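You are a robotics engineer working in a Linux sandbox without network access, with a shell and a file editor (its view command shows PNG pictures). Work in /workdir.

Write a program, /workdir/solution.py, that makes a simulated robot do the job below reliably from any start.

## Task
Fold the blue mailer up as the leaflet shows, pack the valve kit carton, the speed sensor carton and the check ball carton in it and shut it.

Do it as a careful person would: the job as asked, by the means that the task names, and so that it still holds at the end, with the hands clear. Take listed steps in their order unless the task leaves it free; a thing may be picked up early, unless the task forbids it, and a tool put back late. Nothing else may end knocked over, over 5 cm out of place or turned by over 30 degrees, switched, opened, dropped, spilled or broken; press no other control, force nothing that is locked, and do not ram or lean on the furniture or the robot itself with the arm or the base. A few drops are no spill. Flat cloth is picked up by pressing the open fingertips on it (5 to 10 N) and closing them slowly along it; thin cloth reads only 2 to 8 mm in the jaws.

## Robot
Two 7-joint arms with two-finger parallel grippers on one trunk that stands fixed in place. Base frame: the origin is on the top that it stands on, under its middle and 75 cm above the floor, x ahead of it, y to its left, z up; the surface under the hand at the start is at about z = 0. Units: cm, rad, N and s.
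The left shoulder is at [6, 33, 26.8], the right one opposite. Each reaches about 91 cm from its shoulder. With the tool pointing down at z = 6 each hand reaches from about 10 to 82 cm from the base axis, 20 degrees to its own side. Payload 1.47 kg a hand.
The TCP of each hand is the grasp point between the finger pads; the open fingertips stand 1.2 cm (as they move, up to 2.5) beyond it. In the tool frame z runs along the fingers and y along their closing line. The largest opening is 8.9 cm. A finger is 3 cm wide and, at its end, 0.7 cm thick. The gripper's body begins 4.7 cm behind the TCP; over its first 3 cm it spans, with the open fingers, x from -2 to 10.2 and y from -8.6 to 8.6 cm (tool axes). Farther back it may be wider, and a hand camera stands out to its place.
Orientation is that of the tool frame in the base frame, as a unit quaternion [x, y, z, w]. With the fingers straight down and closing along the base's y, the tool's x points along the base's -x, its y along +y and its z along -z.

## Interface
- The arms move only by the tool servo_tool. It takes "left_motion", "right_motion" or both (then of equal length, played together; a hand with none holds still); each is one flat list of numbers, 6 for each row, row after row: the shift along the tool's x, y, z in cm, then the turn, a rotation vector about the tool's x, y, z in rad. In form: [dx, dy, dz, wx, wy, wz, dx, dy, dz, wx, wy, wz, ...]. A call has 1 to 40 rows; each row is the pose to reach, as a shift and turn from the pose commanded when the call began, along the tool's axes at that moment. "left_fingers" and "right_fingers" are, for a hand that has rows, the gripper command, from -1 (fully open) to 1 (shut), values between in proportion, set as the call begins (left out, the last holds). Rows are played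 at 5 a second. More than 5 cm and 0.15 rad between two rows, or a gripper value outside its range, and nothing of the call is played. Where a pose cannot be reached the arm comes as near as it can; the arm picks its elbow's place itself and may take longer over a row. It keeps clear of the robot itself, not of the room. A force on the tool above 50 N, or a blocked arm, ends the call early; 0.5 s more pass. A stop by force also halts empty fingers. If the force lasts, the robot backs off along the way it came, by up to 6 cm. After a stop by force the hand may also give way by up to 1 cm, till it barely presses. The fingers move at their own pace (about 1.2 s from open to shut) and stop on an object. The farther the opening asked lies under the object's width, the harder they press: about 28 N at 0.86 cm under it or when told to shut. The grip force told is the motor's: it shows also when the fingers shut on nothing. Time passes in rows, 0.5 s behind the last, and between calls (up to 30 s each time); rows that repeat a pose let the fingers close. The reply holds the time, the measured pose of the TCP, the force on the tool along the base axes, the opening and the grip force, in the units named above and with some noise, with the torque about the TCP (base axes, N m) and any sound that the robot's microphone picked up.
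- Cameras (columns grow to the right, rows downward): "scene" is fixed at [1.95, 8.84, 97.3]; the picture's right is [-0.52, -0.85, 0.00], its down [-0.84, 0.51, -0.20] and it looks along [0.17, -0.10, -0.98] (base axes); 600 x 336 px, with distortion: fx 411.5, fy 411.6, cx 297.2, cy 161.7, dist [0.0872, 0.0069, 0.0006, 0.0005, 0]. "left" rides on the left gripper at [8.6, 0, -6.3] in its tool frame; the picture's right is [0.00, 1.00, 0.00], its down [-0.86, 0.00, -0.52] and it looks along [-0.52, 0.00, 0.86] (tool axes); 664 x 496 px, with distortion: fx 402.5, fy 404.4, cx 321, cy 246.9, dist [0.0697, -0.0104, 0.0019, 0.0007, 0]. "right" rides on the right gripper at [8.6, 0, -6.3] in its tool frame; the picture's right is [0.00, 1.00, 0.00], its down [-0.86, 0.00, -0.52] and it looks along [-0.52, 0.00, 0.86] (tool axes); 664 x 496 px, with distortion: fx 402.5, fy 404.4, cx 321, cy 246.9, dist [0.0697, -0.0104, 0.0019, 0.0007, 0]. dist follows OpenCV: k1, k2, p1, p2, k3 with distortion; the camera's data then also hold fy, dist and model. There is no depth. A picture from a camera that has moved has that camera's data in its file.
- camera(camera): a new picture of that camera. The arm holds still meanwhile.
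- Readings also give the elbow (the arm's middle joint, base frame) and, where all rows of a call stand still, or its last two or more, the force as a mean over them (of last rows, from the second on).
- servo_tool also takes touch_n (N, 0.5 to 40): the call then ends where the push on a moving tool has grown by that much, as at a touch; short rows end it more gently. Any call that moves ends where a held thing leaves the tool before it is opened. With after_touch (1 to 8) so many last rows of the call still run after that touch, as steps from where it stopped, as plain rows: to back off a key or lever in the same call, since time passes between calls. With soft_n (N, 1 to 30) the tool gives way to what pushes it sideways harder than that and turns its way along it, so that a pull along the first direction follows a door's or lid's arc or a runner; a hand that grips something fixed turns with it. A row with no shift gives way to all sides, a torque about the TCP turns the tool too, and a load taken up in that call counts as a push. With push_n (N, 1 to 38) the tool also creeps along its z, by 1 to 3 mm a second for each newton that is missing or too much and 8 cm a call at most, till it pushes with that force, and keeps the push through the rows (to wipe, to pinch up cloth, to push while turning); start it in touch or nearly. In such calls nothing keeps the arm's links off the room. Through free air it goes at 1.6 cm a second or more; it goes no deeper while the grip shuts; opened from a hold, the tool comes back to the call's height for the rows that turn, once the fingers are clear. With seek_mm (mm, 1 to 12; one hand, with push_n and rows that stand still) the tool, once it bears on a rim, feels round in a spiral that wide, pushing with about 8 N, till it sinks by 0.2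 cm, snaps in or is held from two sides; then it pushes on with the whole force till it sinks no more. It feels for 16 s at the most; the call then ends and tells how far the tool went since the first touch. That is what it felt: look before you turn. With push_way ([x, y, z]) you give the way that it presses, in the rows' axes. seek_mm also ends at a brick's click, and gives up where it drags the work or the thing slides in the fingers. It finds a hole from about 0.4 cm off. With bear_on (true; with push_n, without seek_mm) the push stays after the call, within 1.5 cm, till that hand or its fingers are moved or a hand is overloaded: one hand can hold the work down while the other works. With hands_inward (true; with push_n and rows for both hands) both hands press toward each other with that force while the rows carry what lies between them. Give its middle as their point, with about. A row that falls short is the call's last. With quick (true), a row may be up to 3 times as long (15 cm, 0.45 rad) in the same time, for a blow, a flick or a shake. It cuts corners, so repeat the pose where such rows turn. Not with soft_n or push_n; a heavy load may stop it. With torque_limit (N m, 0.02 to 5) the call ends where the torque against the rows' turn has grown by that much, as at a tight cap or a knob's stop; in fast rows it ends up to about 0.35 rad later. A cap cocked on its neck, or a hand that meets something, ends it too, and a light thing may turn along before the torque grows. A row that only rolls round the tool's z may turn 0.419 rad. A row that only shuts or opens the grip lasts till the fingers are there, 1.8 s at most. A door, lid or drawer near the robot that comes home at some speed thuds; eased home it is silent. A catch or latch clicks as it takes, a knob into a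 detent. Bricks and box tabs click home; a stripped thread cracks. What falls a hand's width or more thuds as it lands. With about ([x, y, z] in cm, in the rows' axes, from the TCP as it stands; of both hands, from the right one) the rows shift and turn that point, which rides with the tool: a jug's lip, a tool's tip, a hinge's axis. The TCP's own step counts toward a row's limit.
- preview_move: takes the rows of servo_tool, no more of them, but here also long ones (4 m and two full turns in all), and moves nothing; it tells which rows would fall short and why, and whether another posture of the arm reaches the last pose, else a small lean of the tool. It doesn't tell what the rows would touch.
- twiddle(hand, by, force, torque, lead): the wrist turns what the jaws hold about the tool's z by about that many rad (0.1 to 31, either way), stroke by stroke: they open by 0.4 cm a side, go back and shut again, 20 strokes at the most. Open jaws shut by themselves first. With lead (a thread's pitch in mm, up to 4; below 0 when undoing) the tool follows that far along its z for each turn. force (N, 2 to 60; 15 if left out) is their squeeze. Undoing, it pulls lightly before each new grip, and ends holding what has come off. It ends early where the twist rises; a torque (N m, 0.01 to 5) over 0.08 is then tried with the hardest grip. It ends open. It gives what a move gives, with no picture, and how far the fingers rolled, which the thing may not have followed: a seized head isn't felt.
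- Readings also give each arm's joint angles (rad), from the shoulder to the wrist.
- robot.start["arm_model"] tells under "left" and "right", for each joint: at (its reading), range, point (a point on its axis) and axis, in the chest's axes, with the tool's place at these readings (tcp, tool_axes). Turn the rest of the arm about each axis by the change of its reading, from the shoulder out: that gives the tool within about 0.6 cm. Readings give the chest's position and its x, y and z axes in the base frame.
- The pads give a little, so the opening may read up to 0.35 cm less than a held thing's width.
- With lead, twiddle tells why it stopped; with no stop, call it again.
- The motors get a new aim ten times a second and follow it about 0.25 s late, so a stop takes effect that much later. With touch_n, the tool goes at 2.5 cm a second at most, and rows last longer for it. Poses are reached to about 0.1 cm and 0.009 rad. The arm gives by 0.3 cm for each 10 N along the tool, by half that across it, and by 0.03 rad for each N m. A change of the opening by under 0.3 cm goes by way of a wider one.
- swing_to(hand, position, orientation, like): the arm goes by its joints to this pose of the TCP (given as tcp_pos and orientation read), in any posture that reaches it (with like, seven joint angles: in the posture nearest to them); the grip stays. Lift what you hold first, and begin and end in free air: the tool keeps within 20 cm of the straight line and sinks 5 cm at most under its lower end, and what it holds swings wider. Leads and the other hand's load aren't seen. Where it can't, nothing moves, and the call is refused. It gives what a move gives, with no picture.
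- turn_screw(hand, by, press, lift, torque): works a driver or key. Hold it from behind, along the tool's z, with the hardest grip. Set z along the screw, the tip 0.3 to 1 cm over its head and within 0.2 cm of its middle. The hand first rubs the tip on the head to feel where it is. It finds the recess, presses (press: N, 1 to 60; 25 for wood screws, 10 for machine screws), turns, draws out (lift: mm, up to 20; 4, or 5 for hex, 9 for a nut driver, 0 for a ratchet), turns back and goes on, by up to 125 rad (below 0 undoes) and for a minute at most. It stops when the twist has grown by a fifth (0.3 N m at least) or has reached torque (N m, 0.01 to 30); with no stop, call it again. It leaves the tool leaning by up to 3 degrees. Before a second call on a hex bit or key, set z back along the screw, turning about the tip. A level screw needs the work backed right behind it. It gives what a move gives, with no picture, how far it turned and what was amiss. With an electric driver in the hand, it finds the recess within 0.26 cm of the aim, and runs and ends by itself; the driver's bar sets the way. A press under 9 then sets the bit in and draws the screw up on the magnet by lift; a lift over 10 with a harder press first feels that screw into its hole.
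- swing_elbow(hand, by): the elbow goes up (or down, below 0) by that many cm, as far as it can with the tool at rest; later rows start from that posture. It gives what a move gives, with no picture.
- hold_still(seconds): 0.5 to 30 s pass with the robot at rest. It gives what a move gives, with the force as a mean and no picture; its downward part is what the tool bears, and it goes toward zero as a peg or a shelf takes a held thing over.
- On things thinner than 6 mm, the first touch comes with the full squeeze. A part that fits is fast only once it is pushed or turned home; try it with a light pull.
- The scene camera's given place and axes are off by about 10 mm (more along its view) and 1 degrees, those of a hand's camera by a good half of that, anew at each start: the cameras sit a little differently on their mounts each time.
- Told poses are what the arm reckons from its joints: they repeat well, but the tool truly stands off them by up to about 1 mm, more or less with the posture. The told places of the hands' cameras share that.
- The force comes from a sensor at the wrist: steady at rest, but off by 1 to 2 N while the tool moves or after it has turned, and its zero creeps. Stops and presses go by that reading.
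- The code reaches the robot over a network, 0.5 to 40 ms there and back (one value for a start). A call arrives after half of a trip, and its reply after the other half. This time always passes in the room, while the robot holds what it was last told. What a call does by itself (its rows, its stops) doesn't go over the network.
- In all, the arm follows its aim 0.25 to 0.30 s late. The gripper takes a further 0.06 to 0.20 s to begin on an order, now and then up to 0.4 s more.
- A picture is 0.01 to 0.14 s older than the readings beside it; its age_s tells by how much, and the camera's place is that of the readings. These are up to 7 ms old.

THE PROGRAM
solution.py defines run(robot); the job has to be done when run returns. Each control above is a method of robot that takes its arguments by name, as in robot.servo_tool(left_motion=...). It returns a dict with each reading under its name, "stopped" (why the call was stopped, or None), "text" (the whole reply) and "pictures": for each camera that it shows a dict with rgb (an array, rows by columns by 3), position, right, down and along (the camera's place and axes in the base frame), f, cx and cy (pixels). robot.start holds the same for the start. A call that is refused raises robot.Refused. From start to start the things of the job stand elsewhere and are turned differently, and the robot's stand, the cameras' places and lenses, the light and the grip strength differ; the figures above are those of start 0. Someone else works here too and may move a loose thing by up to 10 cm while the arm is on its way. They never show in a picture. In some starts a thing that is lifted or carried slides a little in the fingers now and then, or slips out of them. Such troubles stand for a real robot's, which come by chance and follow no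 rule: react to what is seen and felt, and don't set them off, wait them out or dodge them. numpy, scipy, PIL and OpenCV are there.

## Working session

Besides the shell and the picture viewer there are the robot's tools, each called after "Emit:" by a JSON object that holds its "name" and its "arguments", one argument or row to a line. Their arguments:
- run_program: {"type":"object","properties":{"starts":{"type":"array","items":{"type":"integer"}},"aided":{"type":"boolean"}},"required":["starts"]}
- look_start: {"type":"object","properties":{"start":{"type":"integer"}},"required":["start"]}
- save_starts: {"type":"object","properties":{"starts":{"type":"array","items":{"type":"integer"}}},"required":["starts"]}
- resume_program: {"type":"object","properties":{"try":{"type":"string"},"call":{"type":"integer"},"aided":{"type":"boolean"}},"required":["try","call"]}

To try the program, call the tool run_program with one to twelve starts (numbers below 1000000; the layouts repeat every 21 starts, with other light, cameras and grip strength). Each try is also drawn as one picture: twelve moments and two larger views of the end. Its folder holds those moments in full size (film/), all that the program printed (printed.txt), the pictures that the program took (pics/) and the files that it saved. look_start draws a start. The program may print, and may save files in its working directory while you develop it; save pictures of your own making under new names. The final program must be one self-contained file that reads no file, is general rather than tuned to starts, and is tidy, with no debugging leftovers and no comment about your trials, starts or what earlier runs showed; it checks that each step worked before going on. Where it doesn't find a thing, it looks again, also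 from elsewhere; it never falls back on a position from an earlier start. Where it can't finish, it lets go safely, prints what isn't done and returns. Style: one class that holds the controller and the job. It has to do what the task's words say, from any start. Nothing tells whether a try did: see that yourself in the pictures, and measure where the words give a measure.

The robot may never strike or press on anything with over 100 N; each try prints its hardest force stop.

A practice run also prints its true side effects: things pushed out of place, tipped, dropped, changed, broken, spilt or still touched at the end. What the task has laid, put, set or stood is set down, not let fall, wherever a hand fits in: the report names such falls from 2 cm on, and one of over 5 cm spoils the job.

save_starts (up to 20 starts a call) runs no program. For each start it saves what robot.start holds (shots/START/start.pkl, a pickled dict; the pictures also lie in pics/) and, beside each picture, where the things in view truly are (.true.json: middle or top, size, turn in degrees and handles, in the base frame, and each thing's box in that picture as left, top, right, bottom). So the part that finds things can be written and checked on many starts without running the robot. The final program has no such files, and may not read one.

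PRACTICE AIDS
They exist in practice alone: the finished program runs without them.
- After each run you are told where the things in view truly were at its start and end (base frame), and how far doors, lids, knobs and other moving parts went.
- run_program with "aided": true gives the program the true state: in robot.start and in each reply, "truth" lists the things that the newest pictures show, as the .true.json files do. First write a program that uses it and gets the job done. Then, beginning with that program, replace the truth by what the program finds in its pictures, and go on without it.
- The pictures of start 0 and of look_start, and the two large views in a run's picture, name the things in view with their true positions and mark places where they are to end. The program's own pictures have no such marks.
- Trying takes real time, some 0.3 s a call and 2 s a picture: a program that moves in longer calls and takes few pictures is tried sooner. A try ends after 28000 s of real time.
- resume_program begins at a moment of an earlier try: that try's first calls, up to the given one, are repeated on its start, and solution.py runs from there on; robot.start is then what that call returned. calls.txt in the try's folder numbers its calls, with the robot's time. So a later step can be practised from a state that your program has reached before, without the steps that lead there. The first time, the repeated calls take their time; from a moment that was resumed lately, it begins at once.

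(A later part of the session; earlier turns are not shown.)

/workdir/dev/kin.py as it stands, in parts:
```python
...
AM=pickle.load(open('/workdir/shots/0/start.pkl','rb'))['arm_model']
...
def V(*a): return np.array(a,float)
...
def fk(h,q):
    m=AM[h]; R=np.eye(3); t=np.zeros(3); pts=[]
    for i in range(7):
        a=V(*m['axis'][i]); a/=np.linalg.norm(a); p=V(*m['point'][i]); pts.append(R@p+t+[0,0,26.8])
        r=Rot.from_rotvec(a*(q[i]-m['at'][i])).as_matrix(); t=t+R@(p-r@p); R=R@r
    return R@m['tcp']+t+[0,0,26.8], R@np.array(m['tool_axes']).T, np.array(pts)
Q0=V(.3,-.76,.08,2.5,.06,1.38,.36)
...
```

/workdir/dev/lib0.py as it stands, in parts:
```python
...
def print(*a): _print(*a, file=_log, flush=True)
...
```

```bash
cd /workdir && cat runs/070_*/log.txt runs/069*/log.txt runs/067*/log.txt | grep -o "stopped in row.*\|stopped.*" | sed -E 's/[0-9]+(\.[0-9]+)?/N/g; s/left hand|right hand/H/' | sort | uniq -c | sort -rn | cut -c1-330 | head -20; ls runs/070_start50; grep -h "ERR" runs/070_start45/log.txt | cut -c1-120 | head -20
```

```text
     86 stopped in row N (H): TOUCH was asked; the commanded pose now lies on the row's line, as far along as
     26 stopped in row N (H): the held thing left the tool; the commanded pose is now the measured one
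     23 stopped in row N (H): TOUCH was asked; the commanded pose now lies on the row's line, as far along as 
      7 stopped in row N (H): TOUCH was asked; the commanded pose now lies on the row's line, as far along a
      3 stopped in row N (H): TOUCH was asked; the commanded pose now lies on the row's line, as far along as heard: click, click
      3 stopped in row N (H): TOUCH was asked; the commanded pose now lies on the row's line, as far along as  heard: click, click
      2 stopped in row N (H): the force on the tool passed its limit at N N (the readings are from after th
      1 stopped in row N (H): the force on the tool passed its limit at N N (the readings are from after the stop); the commanded pose is now the measured one') 
      1 stopped in row N (H): the force on the tool passed its limit at N N (the readings are from after the
      1 stopped in row N (H): the arm was blocked (arm near the robot's body); the commanded pose is now the measured one") 
      1 stopped in row N (H): the arm was blocked (arm near the robot's body); the commanded pose is now the 
calls.txt
film
film.png
log.txt
pics
printed.txt
solution.py
step00.pkl
step01.pkl
step02.pkl
step03.pkl
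step04.pkl
step05.pkl
step06.pkl
step07.pkl
step08.pkl
step09.pkl
step10.pkl
step11.pkl
step12.pkl
step13.pkl
step14.pkl
t006.json
t007.json
t009.json
t010.json
t013.json
t022.json
t024.json
t025.json
t037.json
t038.json
t040.json
t041.json
t043.json
t044.json
t047.json
t065.json
t073.json
t081.json
t083.json
t091.json
t100.json
t107.json
t112.json
t118.json
t123.json
t128.json
t133.json
t139.json
t144.json
t149.json
t158.json
t166.json
t169.json
t198.json
t220.json
t226.json
t233.json
t235.json
t237.json
t250.json
t255.json
t264.json
t266.json
t272.json
t278.json
t284.json
t290.json
t296.json
t302.json
t314.json
t317.json
t326.json
t331.json
t336.json
t338.json
t340.json
t342.json
t344.json
t348.json
t350.json
t352.json
t354.json
t356.json
t360.json
t362.json
t364.json
t366.json
t368.json
t370.json
t374.json
t378.json
t383.json
t385.json
t387.json
t389.json
t391.json
t393.json
t397.json
t399.json
t403.json
t405.json
t407.json
t409.json
t411.json
t413.json
t415.json
t417.json
t419.json
t421.json
  55 take_flap:873 l [23.74  4.12  0.6 ] F [0. 0. 0.] g 8.89 ERR 0.4/1 J[-1.09 -0.35  1.93  2.61  0.72  0.55  1.78]  
  69 lift:234<break_creases:905 r [  3.02 -20.29   5.94] F [0. 0. 0.] g 0.0 ERR 0.4/0 J[ 0.1  -0.68  0.76  2.93  0.69  1
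  89 trace:276<fold_front_wall:935 l [-2.   14.88 19.36] F [0. 0. 0.] g 0.0 ERR 0.4/1 J[-0.07 -1.09  0.64  2.71  0.57  1
  91 fold_front_wall:938 l [-11.97  -5.25  16.61] F [1. 0. 0.] g 0.0 ERR 0.7/1 J[ 0.21 -0.59  1.06  2.4   0.58  1.13  0.
  92 trace:276<fold_front_wall:939 l [-13.86  -5.27   2.19] F [1. 0. 0.] g 0.0 ERR 0.7/1 J[-0.25 -0.38  1.76  2.56  0.7 
  93 trace:276<fold_front_wall:940 l [-2.85 -5.27  4.69] F [1. 0. 0.] g 0.0 ERR 0.5/1 J[-0.59 -0.34  1.77  2.46  0.56  0
  94 trace:276<fold_front_wall:941 l [-1.28 -5.22  1.33] F [0. 0. 0.] g 0.0 ERR 0.6/1 J[-0.83 -0.43  2.01  2.43  0.7   0
  95 fold_front_wall:942 l [-1.87 -5.13  2.85] F [-0. -0. -0.] g 0.0 ERR 0.5/1 J[-0.73 -0.39  1.91  2.45  0.64  0.67  0.
  96 trace:276<fold_front_wall:943 l [-8.98 -5.2  12.59] F [-0. -0.  0.] g 0.0 ERR 0.6/1 J[ 0.08 -0.5   1.18  2.45  0.58
  97 fold_front_wall:945 l [-6.98  3.86 19.49] F [-0. -0. -0.] g 0.0 ERR 0.5/1 J[ 0.15 -0.9   0.82  2.55  0.64  1.36  1.
  98 look:517<fold_front_wall:946 l [-2.08 14.87 19.42] F [-1.  0.  0.] g 0.0 ERR 0.4/1 J[-0.08 -1.11  0.64  2.71  0.58 
  100 fold_front_wall:938 l [-11.96  -5.29  16.66] F [-1. -1.  0.] g 0.0 ERR 0.7/1 J[ 0.2  -0.61  1.07  2.4   0.6   1.14
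  101 trace:276<fold_front_wall:939 l [-13.78  -5.31   2.12] F [0. 0. 0.] g 0.0 ERR 0.7/1 J[-0.24 -0.42  1.75  2.55  0.7
  102 trace:276<fold_front_wall:940 l [-2.81 -5.23  4.71] F [-0. -0.  0.] g 0.0 ERR 0.5/1 J[-0.56 -0.37  1.75  2.46  0.6
  103 trace:276<fold_front_wall:941 l [-1.29 -5.22  1.28] F [ 0.  0. -0.] g 0.0 ERR 0.5/1 J[-0.81 -0.45  1.99  2.43  0.7
  104 fold_front_wall:942 l [-1.88 -5.22  2.83] F [ 0.  0. -0.] g 0.0 ERR 0.5/1 J[-0.71 -0.41  1.9   2.44  0.67  0.67  0
  105 trace:276<fold_front_wall:943 l [-8.92 -5.17 12.65] F [0. 0. 0.] g 0.0 ERR 0.7/1 J[ 0.07 -0.52  1.19  2.45  0.6   
  106 fold_front_wall:945 l [-6.94  3.92 19.53] F [-0. -0. -0.] g 0.0 ERR 0.5/1 J[ 0.14 -0.91  0.82  2.54  0.64  1.37  1
  107 look:517<fold_front_wall:946 l [-2.07 14.84 19.37] F [-1. -0. -1.] g 0.0 ERR 0.4/1 J[-0.09 -1.12  0.65  2.71  0.59
  109 look:522<fold_front_wall:946 l [-1.98 14.95 24.37] F [-1.  0. -1.] g 0.0 ERR 0.4/1 J[-0.11 -1.1   0.56  2.57  0.51
```

```bash
cd /workdir && cat tmp/t4.py dev/off.py | head -80; head -c 1500 runs/070_start50/calls.txt
```

```text
import sys; sys.path.insert(0,'/workdir/dev')
from off import *
j=job(); ims=[]
for run,call in [a.split(':') for a in sys.argv[1:]]:
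    fs=files(run); ts=sorted(glob.glob('/workdir/runs/%s/t[0-9]*.json'%run))
    allp=sorted(f for f in glob.glob('/workdir/runs/%s/pics/*.png'%run) if '/000_' not in f)
    k=[int(os.path.basename(t)[1:-5]) for t in ts].index(int(call))
    j.robot.pic=load(allp[k]); v=j.picture('left' if 'left' in os.path.basename(allp[k]) else 'right'); v['file']=allp[k]
    st=json.load(open(ts[k]))['state']; j.state=dict(st)
    ok=j.locate([v],{}); print(run,call,ok,j.agreement([v],j.state), len(v['edge']))
    ims.append(draw(j,v,j.state,.8))
    b=np.clip(v['blueness']*250+128,0,255).astype(np.uint8); ims.append(cv2.resize(np.dstack([b]*3),None,fx=.8,fy=.8))
sheet(ims,2)
"""offline access to the program's vision on saved pictures"""
import glob, json, pickle, sys, types, os, time
import numpy as np, cv2
from PIL import Image
np.set_printoptions(precision=2, suppress=True, linewidth=220)
P = types.ModuleType('P'); exec(compile(''.join(open(f).read() for f in sorted(glob.glob('/workdir/src/*.py'))), 'prog', 'exec'), P.__dict__)
START = pickle.load(open('/workdir/shots/0/start.pkl', 'rb'))
def load(f):
    c = json.load(open(f[:-4] + '.json')); c = {k: (np.array(v) if isinstance(v, list) else v) for k, v in c.items()}
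    c['rgb'] = np.array(Image.open(f).convert('RGB')); return c
class Fake:
    start = START
    def camera(s, camera): return dict(START, pictures={camera: s.pic})
def job(): return P.MailerJob(Fake())
def short(n): return n.replace('blue mailer ', '').replace('tuck ', '').replace('lid wing', 'wing').replace('wall top', 'strip').replace(' wall', '').replace(' carton', '')
def view(j, f):
    j.robot.pic = load(f); v = j.picture('left' if 'left' in os.path.basename(f) else 'right'); v['file'] = f
    run = os.path.dirname(os.path.dirname(f)); ts = sorted(glob.glob(run + '/t[0-9]*.json')); fs = files(os.path.basename(run))
    if ts and f in fs[-len(ts):]:
        t = ts[fs[-len(ts):].index(f)]; v['call'] = int(os.path.basename(t)[1:-5])
        d = json.load(open(t)); v['T'] = {short(x['name']): x for x in d['truth'] or []}; v['state'] = d['state']
    return v
def files(run): return sorted(f for f in glob.glob('/workdir/runs/%s/pics/*.png' % run) if 'scene' not in f and '/000_' not in f)
def draw(j, v, state, scale=1.):
    im = cv2.resize(v['rgb'], None, fx=scale, fy=scale, interpolation=cv2.INTER_CUBIC)
    for p in v['edge']: im[int((p[1] + .5) * scale), int((p[0] + .5) * scale)] = (255, 255, 255)
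    shown, pts, out, free = j.outline(v, state)
    for p, f in zip(j.project(v, state, j.place(state, P.RIM_PANEL[shown], pts)), free):
        cv2.circle(im, tuple(int(x) for x in (p + .5) * scale * 16 - 8), 24, (255, 0, 0) if f else (0, 255, 0), -1, cv2.LINE_AA, 4)
    cv2.putText(im, os.path.basename(v['file'])[:-4], (3, 14), 0, .5, (255, 255, 0), 1)
    return im
def sheet(ims, cols=2, f='/workdir/tmp/m.png'):
    ims = ims + [0 * ims[0]] * (-len(ims) % cols)
    Image.fromarray(np.vstack([np.hstack(ims[i:i + cols]) for i in range(0, len(ims), cols)])).save(f)
1 2.2 s servo_tool
2 5.5 s swing_to
3 8.3 s servo_tool
4 12.3 s swing_to
5 13.3 s servo_tool
6 13.3 s camera
7 13.4 s camera
8 18.2 s servo_tool
9 18.2 s camera
10 18.3 s camera
11 24.4 s servo_tool
12 27.2 s servo_tool
13 27.2 s camera
14 28.8 s servo_tool
15 30.8 s servo_tool
16 32.9 s servo_tool
17 38.4 s servo_tool
18 40.0 s servo_tool
19 41.4 s servo_tool
20 42.3 s servo_tool
21 43.5 s servo_tool
22 43.5 s camera
23 48.6 s servo_tool
24 48.6 s camera
25 48.7 s camera
26 50.6 s servo_tool
27 51.7 s servo_tool
28 54.3 s servo_tool
29 55.0 s servo_tool
30 57.4 s servo_tool
31 58.1 s servo_tool
32 59.9 s servo_tool
33 65.2 s servo_tool
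34 66.2 s servo_tool
35 67.8 s servo_tool
36 75.8 s servo_tool
37 75.8 s camera
38 75.8 s camera
39 81.2 s servo_tool
40 81.3 s camera
41 81.3 s camera
42 85.2 s servo_tool
43 85.2 s camera
44 85.3 s camera
45 89.3 s servo_tool
46 90.3 s servo_tool
47 90.3 s camera
48 92.7 s servo_tool
49 94.6 s servo_tool
50 96.7 s servo_tool
51 99.3 s servo_tool
52 101.4 s servo_tool
53 103.2 s servo_tool
54 104.7 s servo_tool
55 106.5 s servo_tool
56 107.8 s servo_tool
57 112.0 s servo_tool
58 113.0 s servo_tool
59 114.9 s servo_tool
60 116.7 s servo_tool
61 117.8 s servo_tool
62 118.8 s servo_tool
63 120.9 s servo_tool
64 122.4 s servo_tool
65 122.5 s camera
66 125.2 s servo_tool
67 127.5 s servo_tool
68 129.6 s servo_tool
69 136.6 s servo_tool
70 137.8 s servo_tool
71 140.1 s servo_tool
72 141.5 s servo_tool
73 141.5 s camera
74 144.4 s servo_tool
75 146.
```

```bash
cd /workdir && tail -22 runs/070_start52/log.txt | cut -c1-250; echo; for s in 43 44 45 46 47 48 49 50 51; do grep "carry_blank" runs/070_start$s/log.txt | sed -n '11,14p' | sed -E 's/<[^ ]*//' | cut -c1-90; grep -m1 -B0 "locate" runs/070_start$s/log.txt | cut -c1-80; done
```

```text
* 24 cartons valve [34.36 33.63] 89 m0.02 e0.1 z0.9
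  25 travel_both:260<carry_blank:806 l [20.35 12.28 16.99] F [ 0. -0.  0.] g 0.0  J[ 0.3  0.1  0.8  2.  -0.1  1.   2.5] 
  25 travel_both:260<carry_blank:806 r [ 20.23 -13.72  17.05] F [-0. -1.  0.] g 0.0  J[-0.2 -1.   0.2  2.9  0.2  1.3  1.6] 
* 27 locate OK (294, 11) [  9.5  -15.89 -10.8 ] err [0.15 0.16] 
  28 move:804<carry_blank:809 l [24.3  10.56  5.95] F [ 0. -0. -0.] g 0.0   
  28 move:804<carry_blank:809 r [ 24.17 -10.56   6.  ] F [ 0. -0.  0.] g 0.0   
  29 move:804<carry_blank:810 l [24.3  10.62  0.53] F [0. 0. 0.] g 0.0   
  29 move:804<carry_blank:810 r [ 24.18 -10.56   0.62] F [-0. -1.  0.] g 0.0   
  30 carry_blank:812<lay_out_blank:832 l [24.29 10.61 -0.03] F [0. 0. 0.] g 0.0   stopped in row 10 (left hand): TOUCH was asked; the commanded pose now lies on the row's line, as far along as
  31 lift:234<carry_blank:813 l [24.32 10.61  0.1 ] F [ 0. -0.  0.] g 0.0   
  32 carry_blank:812<lay_out_blank:832 r [ 24.23 -10.52   0.02] F [ 0. -0.  0.] g 0.0   stopped in row 10 (right hand): TOUCH was asked; the commanded pose now lies on the row's line, as far along a
  33 lift:234<carry_blank:813 r [ 24.2  -10.53   0.11] F [-0.  0. -0.] g 0.0   
  34 carry_blank:814<lay_out_blank:832 l [24.37  9.41  0.01] F [0. 5. 0.] g 0.0   
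  34 carry_blank:814<lay_out_blank:832 r [24.13 -9.15  0.1 ] F [-1. -6.  1.] g 0.0   
  35 carry_blank:823<lay_out_blank:832 l [17.6  30.57  0.14] F [-1. -1.  0.] g 0.0   stopped in row 23 (right hand): the force on the tool passed its limit at 50 N (the readings are from after th
  35 carry_blank:823<lay_out_blank:832 r [20.48 12.07  0.03] F [-0.  0.  1.] g 0.0   stopped in row 23 (right hand): the force on the tool passed its limit at 50 N (the readings are from after th
!!!!! Trouble('stopped in row 23 (right hand): the force on the tool passed its limit at 50 N (the readings are from after the stop); the commanded pose is now the measured one') 
  36 grip:226<withdraw:1236 l [17.7  30.37  0.01] F [1. 1. 2.] g 2.96   
  37 lift:234<withdraw:1237 l [17.64 30.29 25.54] F [-0. -0. -0.] g 3.0   
  38 grip:226<withdraw:1236 r [20.47 12.1   0.04] F [0. 1. 2.] g 3.0   
  39 lift:234<withdraw:1237 r [20.47 12.06 25.52] F [ 0.  0. -0.] g 3.0   
end 82.7 14:29:07

  76 carry_blank:814 l [24.27  9.23  0.11] F [1. 6. 1.] g 0.0   
  76 carry_blank:814 r [24.29 -9.32  0.1 ] F [ 0. -6.  2.] g 0.0   
  77 carry_blank:823 l [19.03  4.21  0.04] F [-1.  5.  0.] g 0.0   
  77 carry_blank:823 r [ 20.23 -14.28   0.03] F [ 1. -5.  0.] g 0.0   
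* 69 locate OK (344, 36) [12.92 11.16 -3.53] err [0.15 0.06] 
  68 carry_blank:814 l [24.14  9.22  0.07] F [0. 4. 0.] g 0.0   
  68 carry_blank:814 r [24.29 -9.24  0.11] F [-0. -4.  2.] g 0.0   
  69 carry_blank:823 l [20.49  2.07  0.02] F [-1.  4. -0.] g 0.0   
  69 carry_blank:823 r [ 24.19 -16.06   0.09] F [ 1. -4. -0.] g 0.0   
* 61 locate OK (318, 31) [ 11.54  16.11 -10.91] err [ 0.06 -0.19] 
  31 carry_blank:814 l [24.15  9.29  0.08] F [0. 4. 1.] g 0.0   
  31 carry_blank:814 r [24.03 -9.16  0.08] F [ 0. -4.  1.] g 0.0   
  32 carry_blank:823 l [19.95 34.08  0.15] F [-1.  4. -0.] g 0.0   
  32 carry_blank:823 r [22.51 15.79  0.09] F [ 0. -4.  0.] g 0.0   
* 24 locate OK (286, 29) [  7.52 -16.64  -8.14] err [ 0.11 -0.13] 
  42 carry_blank:812 r [ 24.33 -10.59   0.01] F [-0. -0.  0.] g 0.0   stopped in row 9 (ri
  43 lift:234 r [ 24.3  -10.6    0.14] F [-0.  0. -0.] g 0.0   
  44 carry_blank:814 l [24.09  9.19  0.1 ] F [0. 5. 0.] g 0.0   
  44 carry_blank:814 r [24.28 -9.31  0.03] F [-1. -4.  1.] g 0.0   
* 37 locate OK (320, 40) [12.17 14.71 -7.95] err [0.12 0.14] 
  44 carry_blank:814 l [24.36  9.09  0.14] F [-0.  5.  1.] g 0.0   
  44 carry_blank:814 r [24.4  -9.36  0.07] F [-1. -4.  2.] g 0.0   
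  45 carry_blank:823 l [24.89 -7.05  0.15] F [1. 4. 0.] g 0.0   
  45 carry_blank:823 r [ 21.73 -25.26   0.04] F [-1. -4.  0.] g 0.0   
* 37 locate OK (281, 22) [ 6.56 16.76  9.91] err [ 0.24 -0.1 ] 
  42 carry_blank:812 r [ 24.23 -10.61   0.05] F [0. 0. 0.] g 0.0   stopped in row 10 (righ
  43 lift:234 r [ 24.24 -10.61   0.14] F [-0. -0. -0.] g 0.0   
  44 carry_blank:814 l [24.18  9.24  0.14] F [ 0.  5. -0.] g 0.0   
  44 carry_blank:814 r [24.29 -9.26  0.08] F [-1. -5.  1.] g 0.0   
* 37 locate OK (314, 36) [ 9.69 15.91 -5.19] err [0.19 0.02] 
  32 carry_blank:814 l [24.28  9.34  0.05] F [-1.  5.  2.] g 0.0   
  32 carry_blank:814 r [24.05 -9.13  0.12] F [-1. -6.  1.] g 0.0   
  33 carry_blank:823 l [31.89 25.25  0.08] F [1. 5. 0.] g 0.0   
  33 carry_blank:823 r [28.08  7.18  0.06] F [-2. -6.  2.] g 0.0   
* 25 locate OK (294, 22) [  6.02 -16.87  11.57] err [0.13 0.05] 
  54 carry_blank:814 l [24.14  9.37  0.04] F [-1.  5.  1.] g 0.0   
  54 carry_blank:814 r [24.11 -9.18  0.07] F [ 0. -6.  1.] g 0.0   
  55 carry_blank:823 l [24.35 26.19  0.07] F [ 1.  5. -0.] g 0.0   
  55 carry_blank:823 r [21.05  7.94 -0.01] F [-0. -5.  0.] g 0.0   
* 47 locate OK (311, 6) [ 12.84 -15.82  10.31] err [ 0.13 -0.21] 
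```

```bash
cd /workdir && awk '/===== 2/,0' runs/070_start43/log.txt | sed -E 's/<[^ ]*//; s/stopped in row ([0-9]+) \((left|right) hand\): /STOP\1 /; s/ was asked.*//; s/\. +/ /g; s/\.\]/]/; s/ +/ /g' | cut -c1-150 | head -90; cat dev/kin.py | head -40
```

```text
===== 2 lift the flap call 88 t 152.1 14:31:29
 89 travel:256 r [15.45 -8.88 13.99] F [-0 -0 -0] g 0.0 J[ 0 -0.6 1 2.6 0.6 1.1 2.1] 
 90 travel:256 l [20.98 12.03 13.93] F [-0 0 -0] g 0.0 J[ 0 -0.7 0.6 2.8 0.4 1 1.8] 
* 91 locate OK (138, 12) [7.9 4.86 0.12] err [ 0.07 -0.01] flap -1/-0
 92 trace:276 r [15.44 -5.45 1.33] F [-0 -0 0] g 8.0 
 93 hold_down:281 r [15.5 -5.4 0.64] F [0 0 1] g 8.0 STOP7 TOUCH
 94 push:231 r [15.56 -5.34 0.5 ] F [-3 -8 28] g 8.57 
 95 take_flap:855 l [23.88 4.24 1.03] F [-0 0 0] g 8.83 
 96 take_flap:856 l [23.97 4.22 0.23] F [-0 0 1] g 8.83 STOP8 TOUCH
 97 push:231 l [23.22 4.31 0.41] F [ 9 3 -0] g 8.91 
 98 take_flap:872 l [22.81 4.35 1.6 ] F [10 4 -1] g 8.91 
 99 take_flap:872 l [21.25 4.23 3.18] F [ 0 -0 0] g 8.83 ERR 0.5/1 J[-0.11 -0.07 0.92 2.71 0.18 0.51 2.21] 
 100 take_flap:873 l [24.27 4.31 0.79] F [ 0 0 -0] g 8.83 
 101 take_flap:874 l [17.86 4.31 4.16] F [-0 0 0] g 8.83 
 102 trace:276 l [17.86 4.19 2.6 ] F [ 0 -0 0] g 8.83 
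 103 trace:276 l [22.23 4.24 1.36] F [0 0 0] g 0.0 
 104 grip:226 l [22.22 4.23 1.36] F [ 0 0 -0] g 0.0 
 105 lift:234 r [15.54 -5.3 1.95] F [0 0 0] g 7.92 STOP2 the held thing left the tool; the commanded pose is now the measured one
 106 lift:234 r [15.55 -5.29 6.32] F [-0 0 -0] g 7.92 
 107 grip:226 l [22.22 4.23 2.54] F [0 0 0] g 8.83 
 108 lift:234 l [22.26 4.13 11.59] F [ 0 0 -0] g 8.83 
 109 travel:256 r [15.56 -9.05 14.84] F [ 0 -0 0] g 7.92 J[-1.4 0.5 2.4 2.6 -0.4 1 2.9] 
 110 travel:256 l [21.03 11.98 15.32] F [ 0 0 -0] g 8.83 J[ 0 -0.7 0.6 2.7 0.4 1.1 1.8] 
* 111 locate OK (151, 2) [7.68 4.6 1.44] err [ 0.08 -0.03] flap -0/0
 112 trace:276 r [15.58 -5.46 1.29] F [ 0 -0 0] g 7.92 
 113 hold_down:281 r [15.56 -5.43 0.63] F [-0 1 1] g 7.96 STOP6 TOUCH
 114 push:231 r [15.63 -5.39 0.46] F [-3 -6 26] g 8.51 
 115 take_flap:855 l [23.98 4.2 1.08] F [ 0 0 -1] g 8.83 
 116 take_flap:856 l [24.01 4.24 0.26] F [-0 0 0] g 8.83 STOP8 TOUCH
 117 push:231 l [23.23 4.34 0.4 ] F [9 4 1] g 8.87 
 118 take_flap:872 l [22.89 4.42 1.59] F [11 5 0] g 8.91 
 119 take_flap:872 l [21.31 4.25 3.31] F [-0 0 0] g 8.83 ERR 0.4/1 J[-0.16 -0.09 0.98 2.72 0.21 0.52 2.23] 
 120 take_flap:873 l [24.2 4.34 0.71] F [-0 0 0] g 8.83 
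 121 take_flap:874 l [17.82 4.35 4.06] F [0 0 0] g 8.83 
 122 trace:276 l [17.85 4.14 2.46] F [-0 0 0] g 8.83 
 123 trace:276 l [22.26 4.15 1.27] F [-0 0 0] g 0.0 
 124 grip:226 l [22.23 4.14 1.27] F [-0 -0 0] g 0.0 
 125 lift:234 r [15.56 -5.37 1.96] F [-0 0 -0] g 7.92 STOP2 the held thing left the tool; the commanded pose is now the measured one
 126 lift:234 r [15.65 -5.29 6.29] F [ 0 0 -0] g 7.92 
 127 grip:226 l [22.23 4.16 2.46] F [-0 0 0] g 8.87 
 128 lift:234 l [22.21 4.14 11.56] F [-0 0 0] g 8.87 
 129 travel:256 r [15.46 -9.05 14.87] F [-0 0 -0] g 7.92 J[-1.4 0.5 2.4 2.6 -0.4 1 2.9] 
 130 travel:256 l [20.96 11.96 15.12] F [-0 1 0] g 8.87 J[-0 -0.8 0.6 2.8 0.5 1.1 1.8] 
* 131 locate OK (153, 2) [7.41 4.31 2.87] err [0.06 0 ] flap 1/2
 132 trace:276 r [15.52 -5.58 1.22] F [-0 0 -0] g 7.92 
 133 hold_down:281 r [15.49 -5.48 0.64] F [-0 0 1] g 7.92 STOP7 TOUCH
 134 push:231 r [15.56 -5.41 0.49] F [-4 -5 24] g 8.51 
 135 take_flap:855 l [23.88 4.08 1.05] F [ 0 0 -0] g 8.87 
 136 take_flap:856 l [23.86 4.13 0.24] F [-0 0 0] g 8.87 STOP7 TOUCH
 137 push:231 l [23.21 4.24 0.43] F [8 3 0] g 8.91 
 138 take_flap:872 l [22.81 4.28 1.62] F [10 3 -0] g 8.91 
 139 take_flap:872 l [21.8 4.19 3.58] F [10 4 2] g 8.91 
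 140 take_flap:873 l [23.68 4.09 0.62] F [0 0 0] g 8.87 ERR 0.6/1 J[-0.28 0.14 0.97 2.68 -0.2 0.42 2.5 ] 
 141 take_flap:874 l [18.07 4.16 4.28] F [ 5 -2 1] g 8.87 
 142 trace:276 l [18.05 4.14 2.7 ] F [5 0 3] g 8.87 
 143 trace:276 l [22 4.08 1.54] F [-6 0 15] g 0.36 
 144 grip:226 l [22 4.09 1.54] F [-5 -0 12] g 0.36 
 145 lift:234 r [15.64 -5.56 1.98] F [1 0 0] g 8.87 STOP2 the held thing left the tool; the commanded pose is now the measured one
 146 lift:234 r [15.44 -5.34 6.3 ] F [ 0 -0 -0] g 8.04 
===== 3 break the creases call 146 t 259.3 14:33:53
 147 slide:292 l [30.93 2.22 1.57] F [-0 -0 1] g 0.29 
 148 look:517 r [ 8 -12.07 15.89] F [ 0 0 -0] g 8.04 
* 149 locate OK (216, 12) [16.02 4.01 -0.01] err [ 0 -0.18] flap 90/89
 150 trace:276 r [ 2.93 -20.36 1.31] F [ 0 -0 -0] g 0.0 
 151 hold_down:281 r [ 2.99 -20.31 0.36] F [-0 -0 1] g 0.0 STOP9 TOUCH
 152 push:231 r [ 3.02 -20.3 0.27] F [-4 -3 15] g 0.0 
 153 swing_lid:895 l [16.72 4.02 14.17] F [-1 1 -0] g 0.29 ERR 0.4/1 J[-0.28 -0.46 0.97 2.47 0.46 1 1.96] 
 154 lift:234 r [ 2.99 -20.37 5.92] F [-0 -0 -0] g 0.0 ERR 0.4/0 J[-1.86 0.64 2.52 2.97 -0.28 0.89 2.55] 
 155 slide:292 l [25.74 0.08 13.99] F [-0 -0 -0] g 0.29 
 156 look:517 r [ -3.09 -15.92 15 ] F [-0 0 -0] g 0.0 
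* 157 locate OK (144, 7) [24.92 0.15 -0.17] err [ 0.01 -0.16] back 47/45?, lid 2/3?, flap 40/41?
 158 trace:276 r [-8.44 -6.02 1.23] F [-0 0 -0] g 0.0 
 159 hold_down:281 r [-8.5 -5.94 0.32] F [-0 -0 0] g 0.0 STOP8 TOUCH
 160 push:231 r [-8.48 -5.89 0.27] F [-1 -5 15] g 0.0 
 161 swing_lid:895 l [10.47 4.01 22.61] F [-0 1 -1] g 0.29 ERR 0.4/1 J[-0.41 -0.44 1.04 2.17 0.41 1.24 2.01] 
 162 lift:234 r [-8.47 -6.03 7.7 ] F [ 0 -0 -0] g 0.0 ERR 0.6/0 J[-1.58 0.43 2.75 2.83 -0.24 0.72 2.95] 
 163 swing_lid:895 l [16.76 4.05 13.96] F [-1 -0 -0] g 0.29 
 164 look:517 r [ -3 -15.92 15 ] F [ 0 -0 0] g 0.0 
* 165 locate OK (143, 8) [24.81 0.28 -0.19] err [-0 -0.18] front 25, back 47/45?, lid 2/2?, flap 40/41?
 166 slide:292 l [16.65 4.77 13.95] F [-0 0 -0] g 0.29 
* 167 locate OK (135, 1) [24.67 1 -0.15] err [ 0.06 -0.21] front 24, back 47/45?, lid 1/2?, flap 40/41?
 168 trace:276 r [ 0.02 -20.35 1.31] F [-0 0 0] g 8.0 
 169 hold_down:281 r [ 0.04 -20.26 0.3 ] F [-0 0 1] g 8.0 STOP9 TOUCH
 170 push:231 r [ 0.13 -20.25 0.2 ] F [-3 -8 25] g 8.44 
 171 swing_lid:895 l [13.9 4.11 16.12] F [-0 1 1] g 0.29 
 172 grip:226 l [13.88 4.09 16.17] F [-0 0 0] g 4.01 
 173 lift:234 l [13.99 4.09 23.18] F [-0 -0 -0] g 4.01 
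===== 4 fold the front wall call 173 t 316.2 14:36:00
 174 trace:276 l [-1.91 14.81 19.35] F [-0 -0 0] g 0.0 ERR 0.4/1 J[-0.06 -1.08 0.65 2.7 0.57 1.46 1.77] 
* 175 locate OK (149, 11) [24.56 1.26 0.36] err [0.04 0.02] front 25, back 57/56?, lid 1?, flap 5?
import pickle,numpy as np
from scipy.spatial.transform import Rotation as Rot
from scipy.optimize import least_squares
np.set_printoptions(precision=2, suppress=True, linewidth=200)
AM=pickle.load(open('/workdir/shots/0/start.pkl','rb'))['arm_model']
def rz(a): return Rot.from_euler('z', a, degrees=True).as_matrix()
def ry(a): return Rot.from_euler('y', a, degrees=True).as_matrix()
def V(*a): return np.array(a,float)
def tool(cam, tilt=0., toward=0.): return rz(toward) @ ry(tilt) @ rz(-toward) @ rz(cam) @ np.diag([1., -1., -1.])
def fk(h,q):
    m=AM[h]; R=np.eye(3); t=np.zeros(3); pts=[]
    for i in range(7):
        a=V(*m['axis'][i]); a/=np.linalg.norm(a); p=V(*m['point'][i]); pts.append(R@p+t+[0,0,26.8])
        r=Rot.from_rotvec(a*(q[i]-m['at'][i])).as_matrix(); t=t+R@(p-r@p); R=R@r
    return R@m['tcp']+t+[0,0,26.8], R@np.array(m['tool_axes']).T, np.array(pts)
Q0=V(.3,-.76,.08,2.5,.06,1.38,.36)
def ik(h,p,R,q0=Q0,w=.3):
    lim=np.array(AM[h]['range']); lo,hi=lim[:,0]+.03,lim[:,1]-.03
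    def f(q):
        a,B,_=fk(h,q); return np.r_[(a-p)*3,Rot.from_matrix(B@R.T).as_rotvec()*100,(q-q0)*w*V(.3,.3,1,.3,.5,.2,.1)]
    s=least_squares(f,np.clip(q0,lo+1e-3,hi-1e-3),bounds=(lo,hi),max_nfev=80)
    a,B,pts=fk(h,s.x); return s.x,np.linalg.norm(a-p),np.degrees(np.linalg.norm(Rot.from_matrix(B@R.T).as_rotvec())),pts
def tipik(h,tip,R,z=2.44,q0=Q0):
    q,e,r,pts=ik(h,V(*tip)-R[:,2]*z,R,q0); return q,round(e,2),round(r,1),pts[3].round(0),pts[5].round(0)
if __name__=='__main__':
    print(fk('left',Q0)[:2],fk('right',Q0)[:2])
    for d in (14,16,18,20,22,25):
        print(d,[tipik('right',(6+d*.7,-33+d*.7,0),tool(c))[:3] for c in (45,135,-45)])
    for t in (30,45,60): print(t,tipik('right',(22,-8.5,0),tool(0,t,-90)))
```

```bash
cd /workdir && PYTHONPATH=dev python3 -c "
from kin import *
print(AM['left']['range'])
for h,q in [('right',[0,-.6,1,2.6,.6,1.1,2.1]),('right',[-1.4,.5,2.4,2.6,-.4,1,2.9]),('right',[-1.86,.64,2.52,2.97,-.28,.89,2.55]),('left',[-1.09,-.35,1.93,2.61,.72,.55,1.78]),('left',[-.83,-.43,2.01,2.43,.7,.6,0]),('left',[-.06,-1.08,.65,2.7,.57,1.46,1.77]),('left',Q0),('right',Q0)]:
    p,R,pts=fk(h,V(*q)); print(h,q,'tcp',p,'elbow',pts[3],'wrist',pts[5])
"; grep -h "blocked" -B6 runs/070_start43/log.txt | sed -E 's/<[^ ]*//' | cut -c1-210; for s in 44 45 46 47 48 49 50 51; do awk '/===== 2/,/===== 3/' runs/070_start$s/log.txt | grep "push:231.* l \|take_flap:872" | sed -E 's/<[^ ]*//; s/\. +/ /g; s/\.\]/]/; s/ +/ /g; s/ g 8.*//; s/^ [0-9]+ [^ ]+ l//' | tr '\n' '|'; echo; done
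```

```text
[[-3.05433, 3.05433], [-2.02458, 2.05949], [-3.05433, 3.05433], [-0.05236, 3.15905], [-3.05433, 3.05433], [-1.65806, 3.10669], [-3.05433, 3.05433]]
right [0, -0.6, 1, 2.6, 0.6, 1.1, 2.1] tcp [21.11 -5.73 13.7 ] elbow [ -8.2  -28.59  52.59] wrist [16.95 -8.15 39.07]
right [-1.4, 0.5, 2.4, 2.6, -0.4, 1, 2.9] tcp [24.43 -6.14 15.77] elbow [ 11.3  -42.91  54.36] wrist [ 22.73 -12.64  40.7 ]
right [-1.86, 0.64, 2.52, 2.97, -0.28, 0.89, 2.55] tcp [ 19.62 -16.46   8.32] elbow [  4.91 -47.37  52.84] wrist [ 20.46 -22.62  33.38]
left [-1.09, -0.35, 1.93, 2.61, 0.72, 0.55, 1.78] tcp [31.78  9.13  1.82] elbow [ 4.91 20.29 53.7 ] wrist [25.25 10.62 26.76]
left [-0.83, -0.43, 2.01, 2.43, 0.7, 0.6, 0] tcp [24.05 -4.69  4.14] elbow [-0.1  19.28 52.51] wrist [17.26  0.41 28.53]
left [-0.06, -1.08, 0.65, 2.7, 0.57, 1.46, 1.77] tcp [22.64 15.77 21.67] elbow [-17.64  28.4   44.31] wrist [15.59 17.27 46.46]
left [ 0.3  -0.76  0.08  2.5   0.06  1.38  0.36] tcp [30.59 22.21 28.94] elbow [-9.78 37.44 51.65] wrist [23.02 25.06 53.46]
right [ 0.3  -0.76  0.08  2.5   0.06  1.38  0.36] tcp [ 30.61 -22.2   28.93] elbow [ -9.78 -37.45  51.65] wrist [ 23.03 -25.06  53.45]
  220 grip:226 l [-5.43  6.28  2.44] F [-0.  0.  0.] g 0.29   
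  221 slide:292 l [-5.4  16.36  2.47] F [-0. -0. -0.] g 0.29   
  222 look:517 r [ -0.99 -16.94  13.96] F [ 0.  0. -0.] g 0.0   
* 223 locate OK (125, 14) [24.91  5.03 -0.69] err [ 0.11 -0.1 ] front 91/90, back 76/76?, lid 0/1?, flap 5?, Lfe 79/79?, Lbe 76/76?, Rfe -35/-34, Rbe -14
  224 fold_ear:1007 r [ 10.59 -12.93   1.71] F [ 0.  0. -1.] g 0.0   
  225 fold_ear:1008 r [ 2.92 -6.51  1.68] F [-1. -0.  0.] g 0.0   
  226 fold_ear:1009 r [ 1.25 -9.7   1.7 ] F [ 0.  0. -1.] g 0.0   stopped in row 5 (right hand): the arm was blocked (arm near the robot's body); the commanded pose is now the 
!!!!! Trouble("stopped in row 5 (right hand): the arm was blocked (arm near the robot's body); the commanded pose is now the measured one") 
 [23.17 4.33 0.34] F [ 9 3 -0]| [22.83 4.4 1.5 ] F [12 5 -1]| [21.84 4.27 3.52] F [11 4 3]|
 [23.09 4.27 0.31] F [8 2 0]| [22.81 4.37 1.49] F [11 4 -1]| [21.87 4.37 3.44] F [11 6 3]|

 [23.11 4.34 0.36] F [ 8 4 -0]| [22.78 4.42 1.51] F [11 6 -1]| [21.8 4.27 3.5 ] F [10 4 3]|
 [23.14 4.35 0.36] F [9 4 0]| [22.8 4.49 1.54] F [12 7 -1]| [21.82 4.45 3.53] F [11 6 3]|
 [23.15 4.29 0.42] F [ 9 4 -0]| [22.77 4.44 1.55] F [10 5 -1]| [21.8 4.26 3.56] F [11 5 3]|
 [23.06 4.28 0.37] F [8 2 0]| [22.76 4.4 1.51] F [11 3 -1]| [21.8 4.38 3.47] F [11 4 4]|
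 [23.09 4.26 0.37] F [ 9 3 -0]| [22.79 4.36 1.57] F [12 6 -1]| [21.82 4.35 3.52] F [11 6 3]|
```

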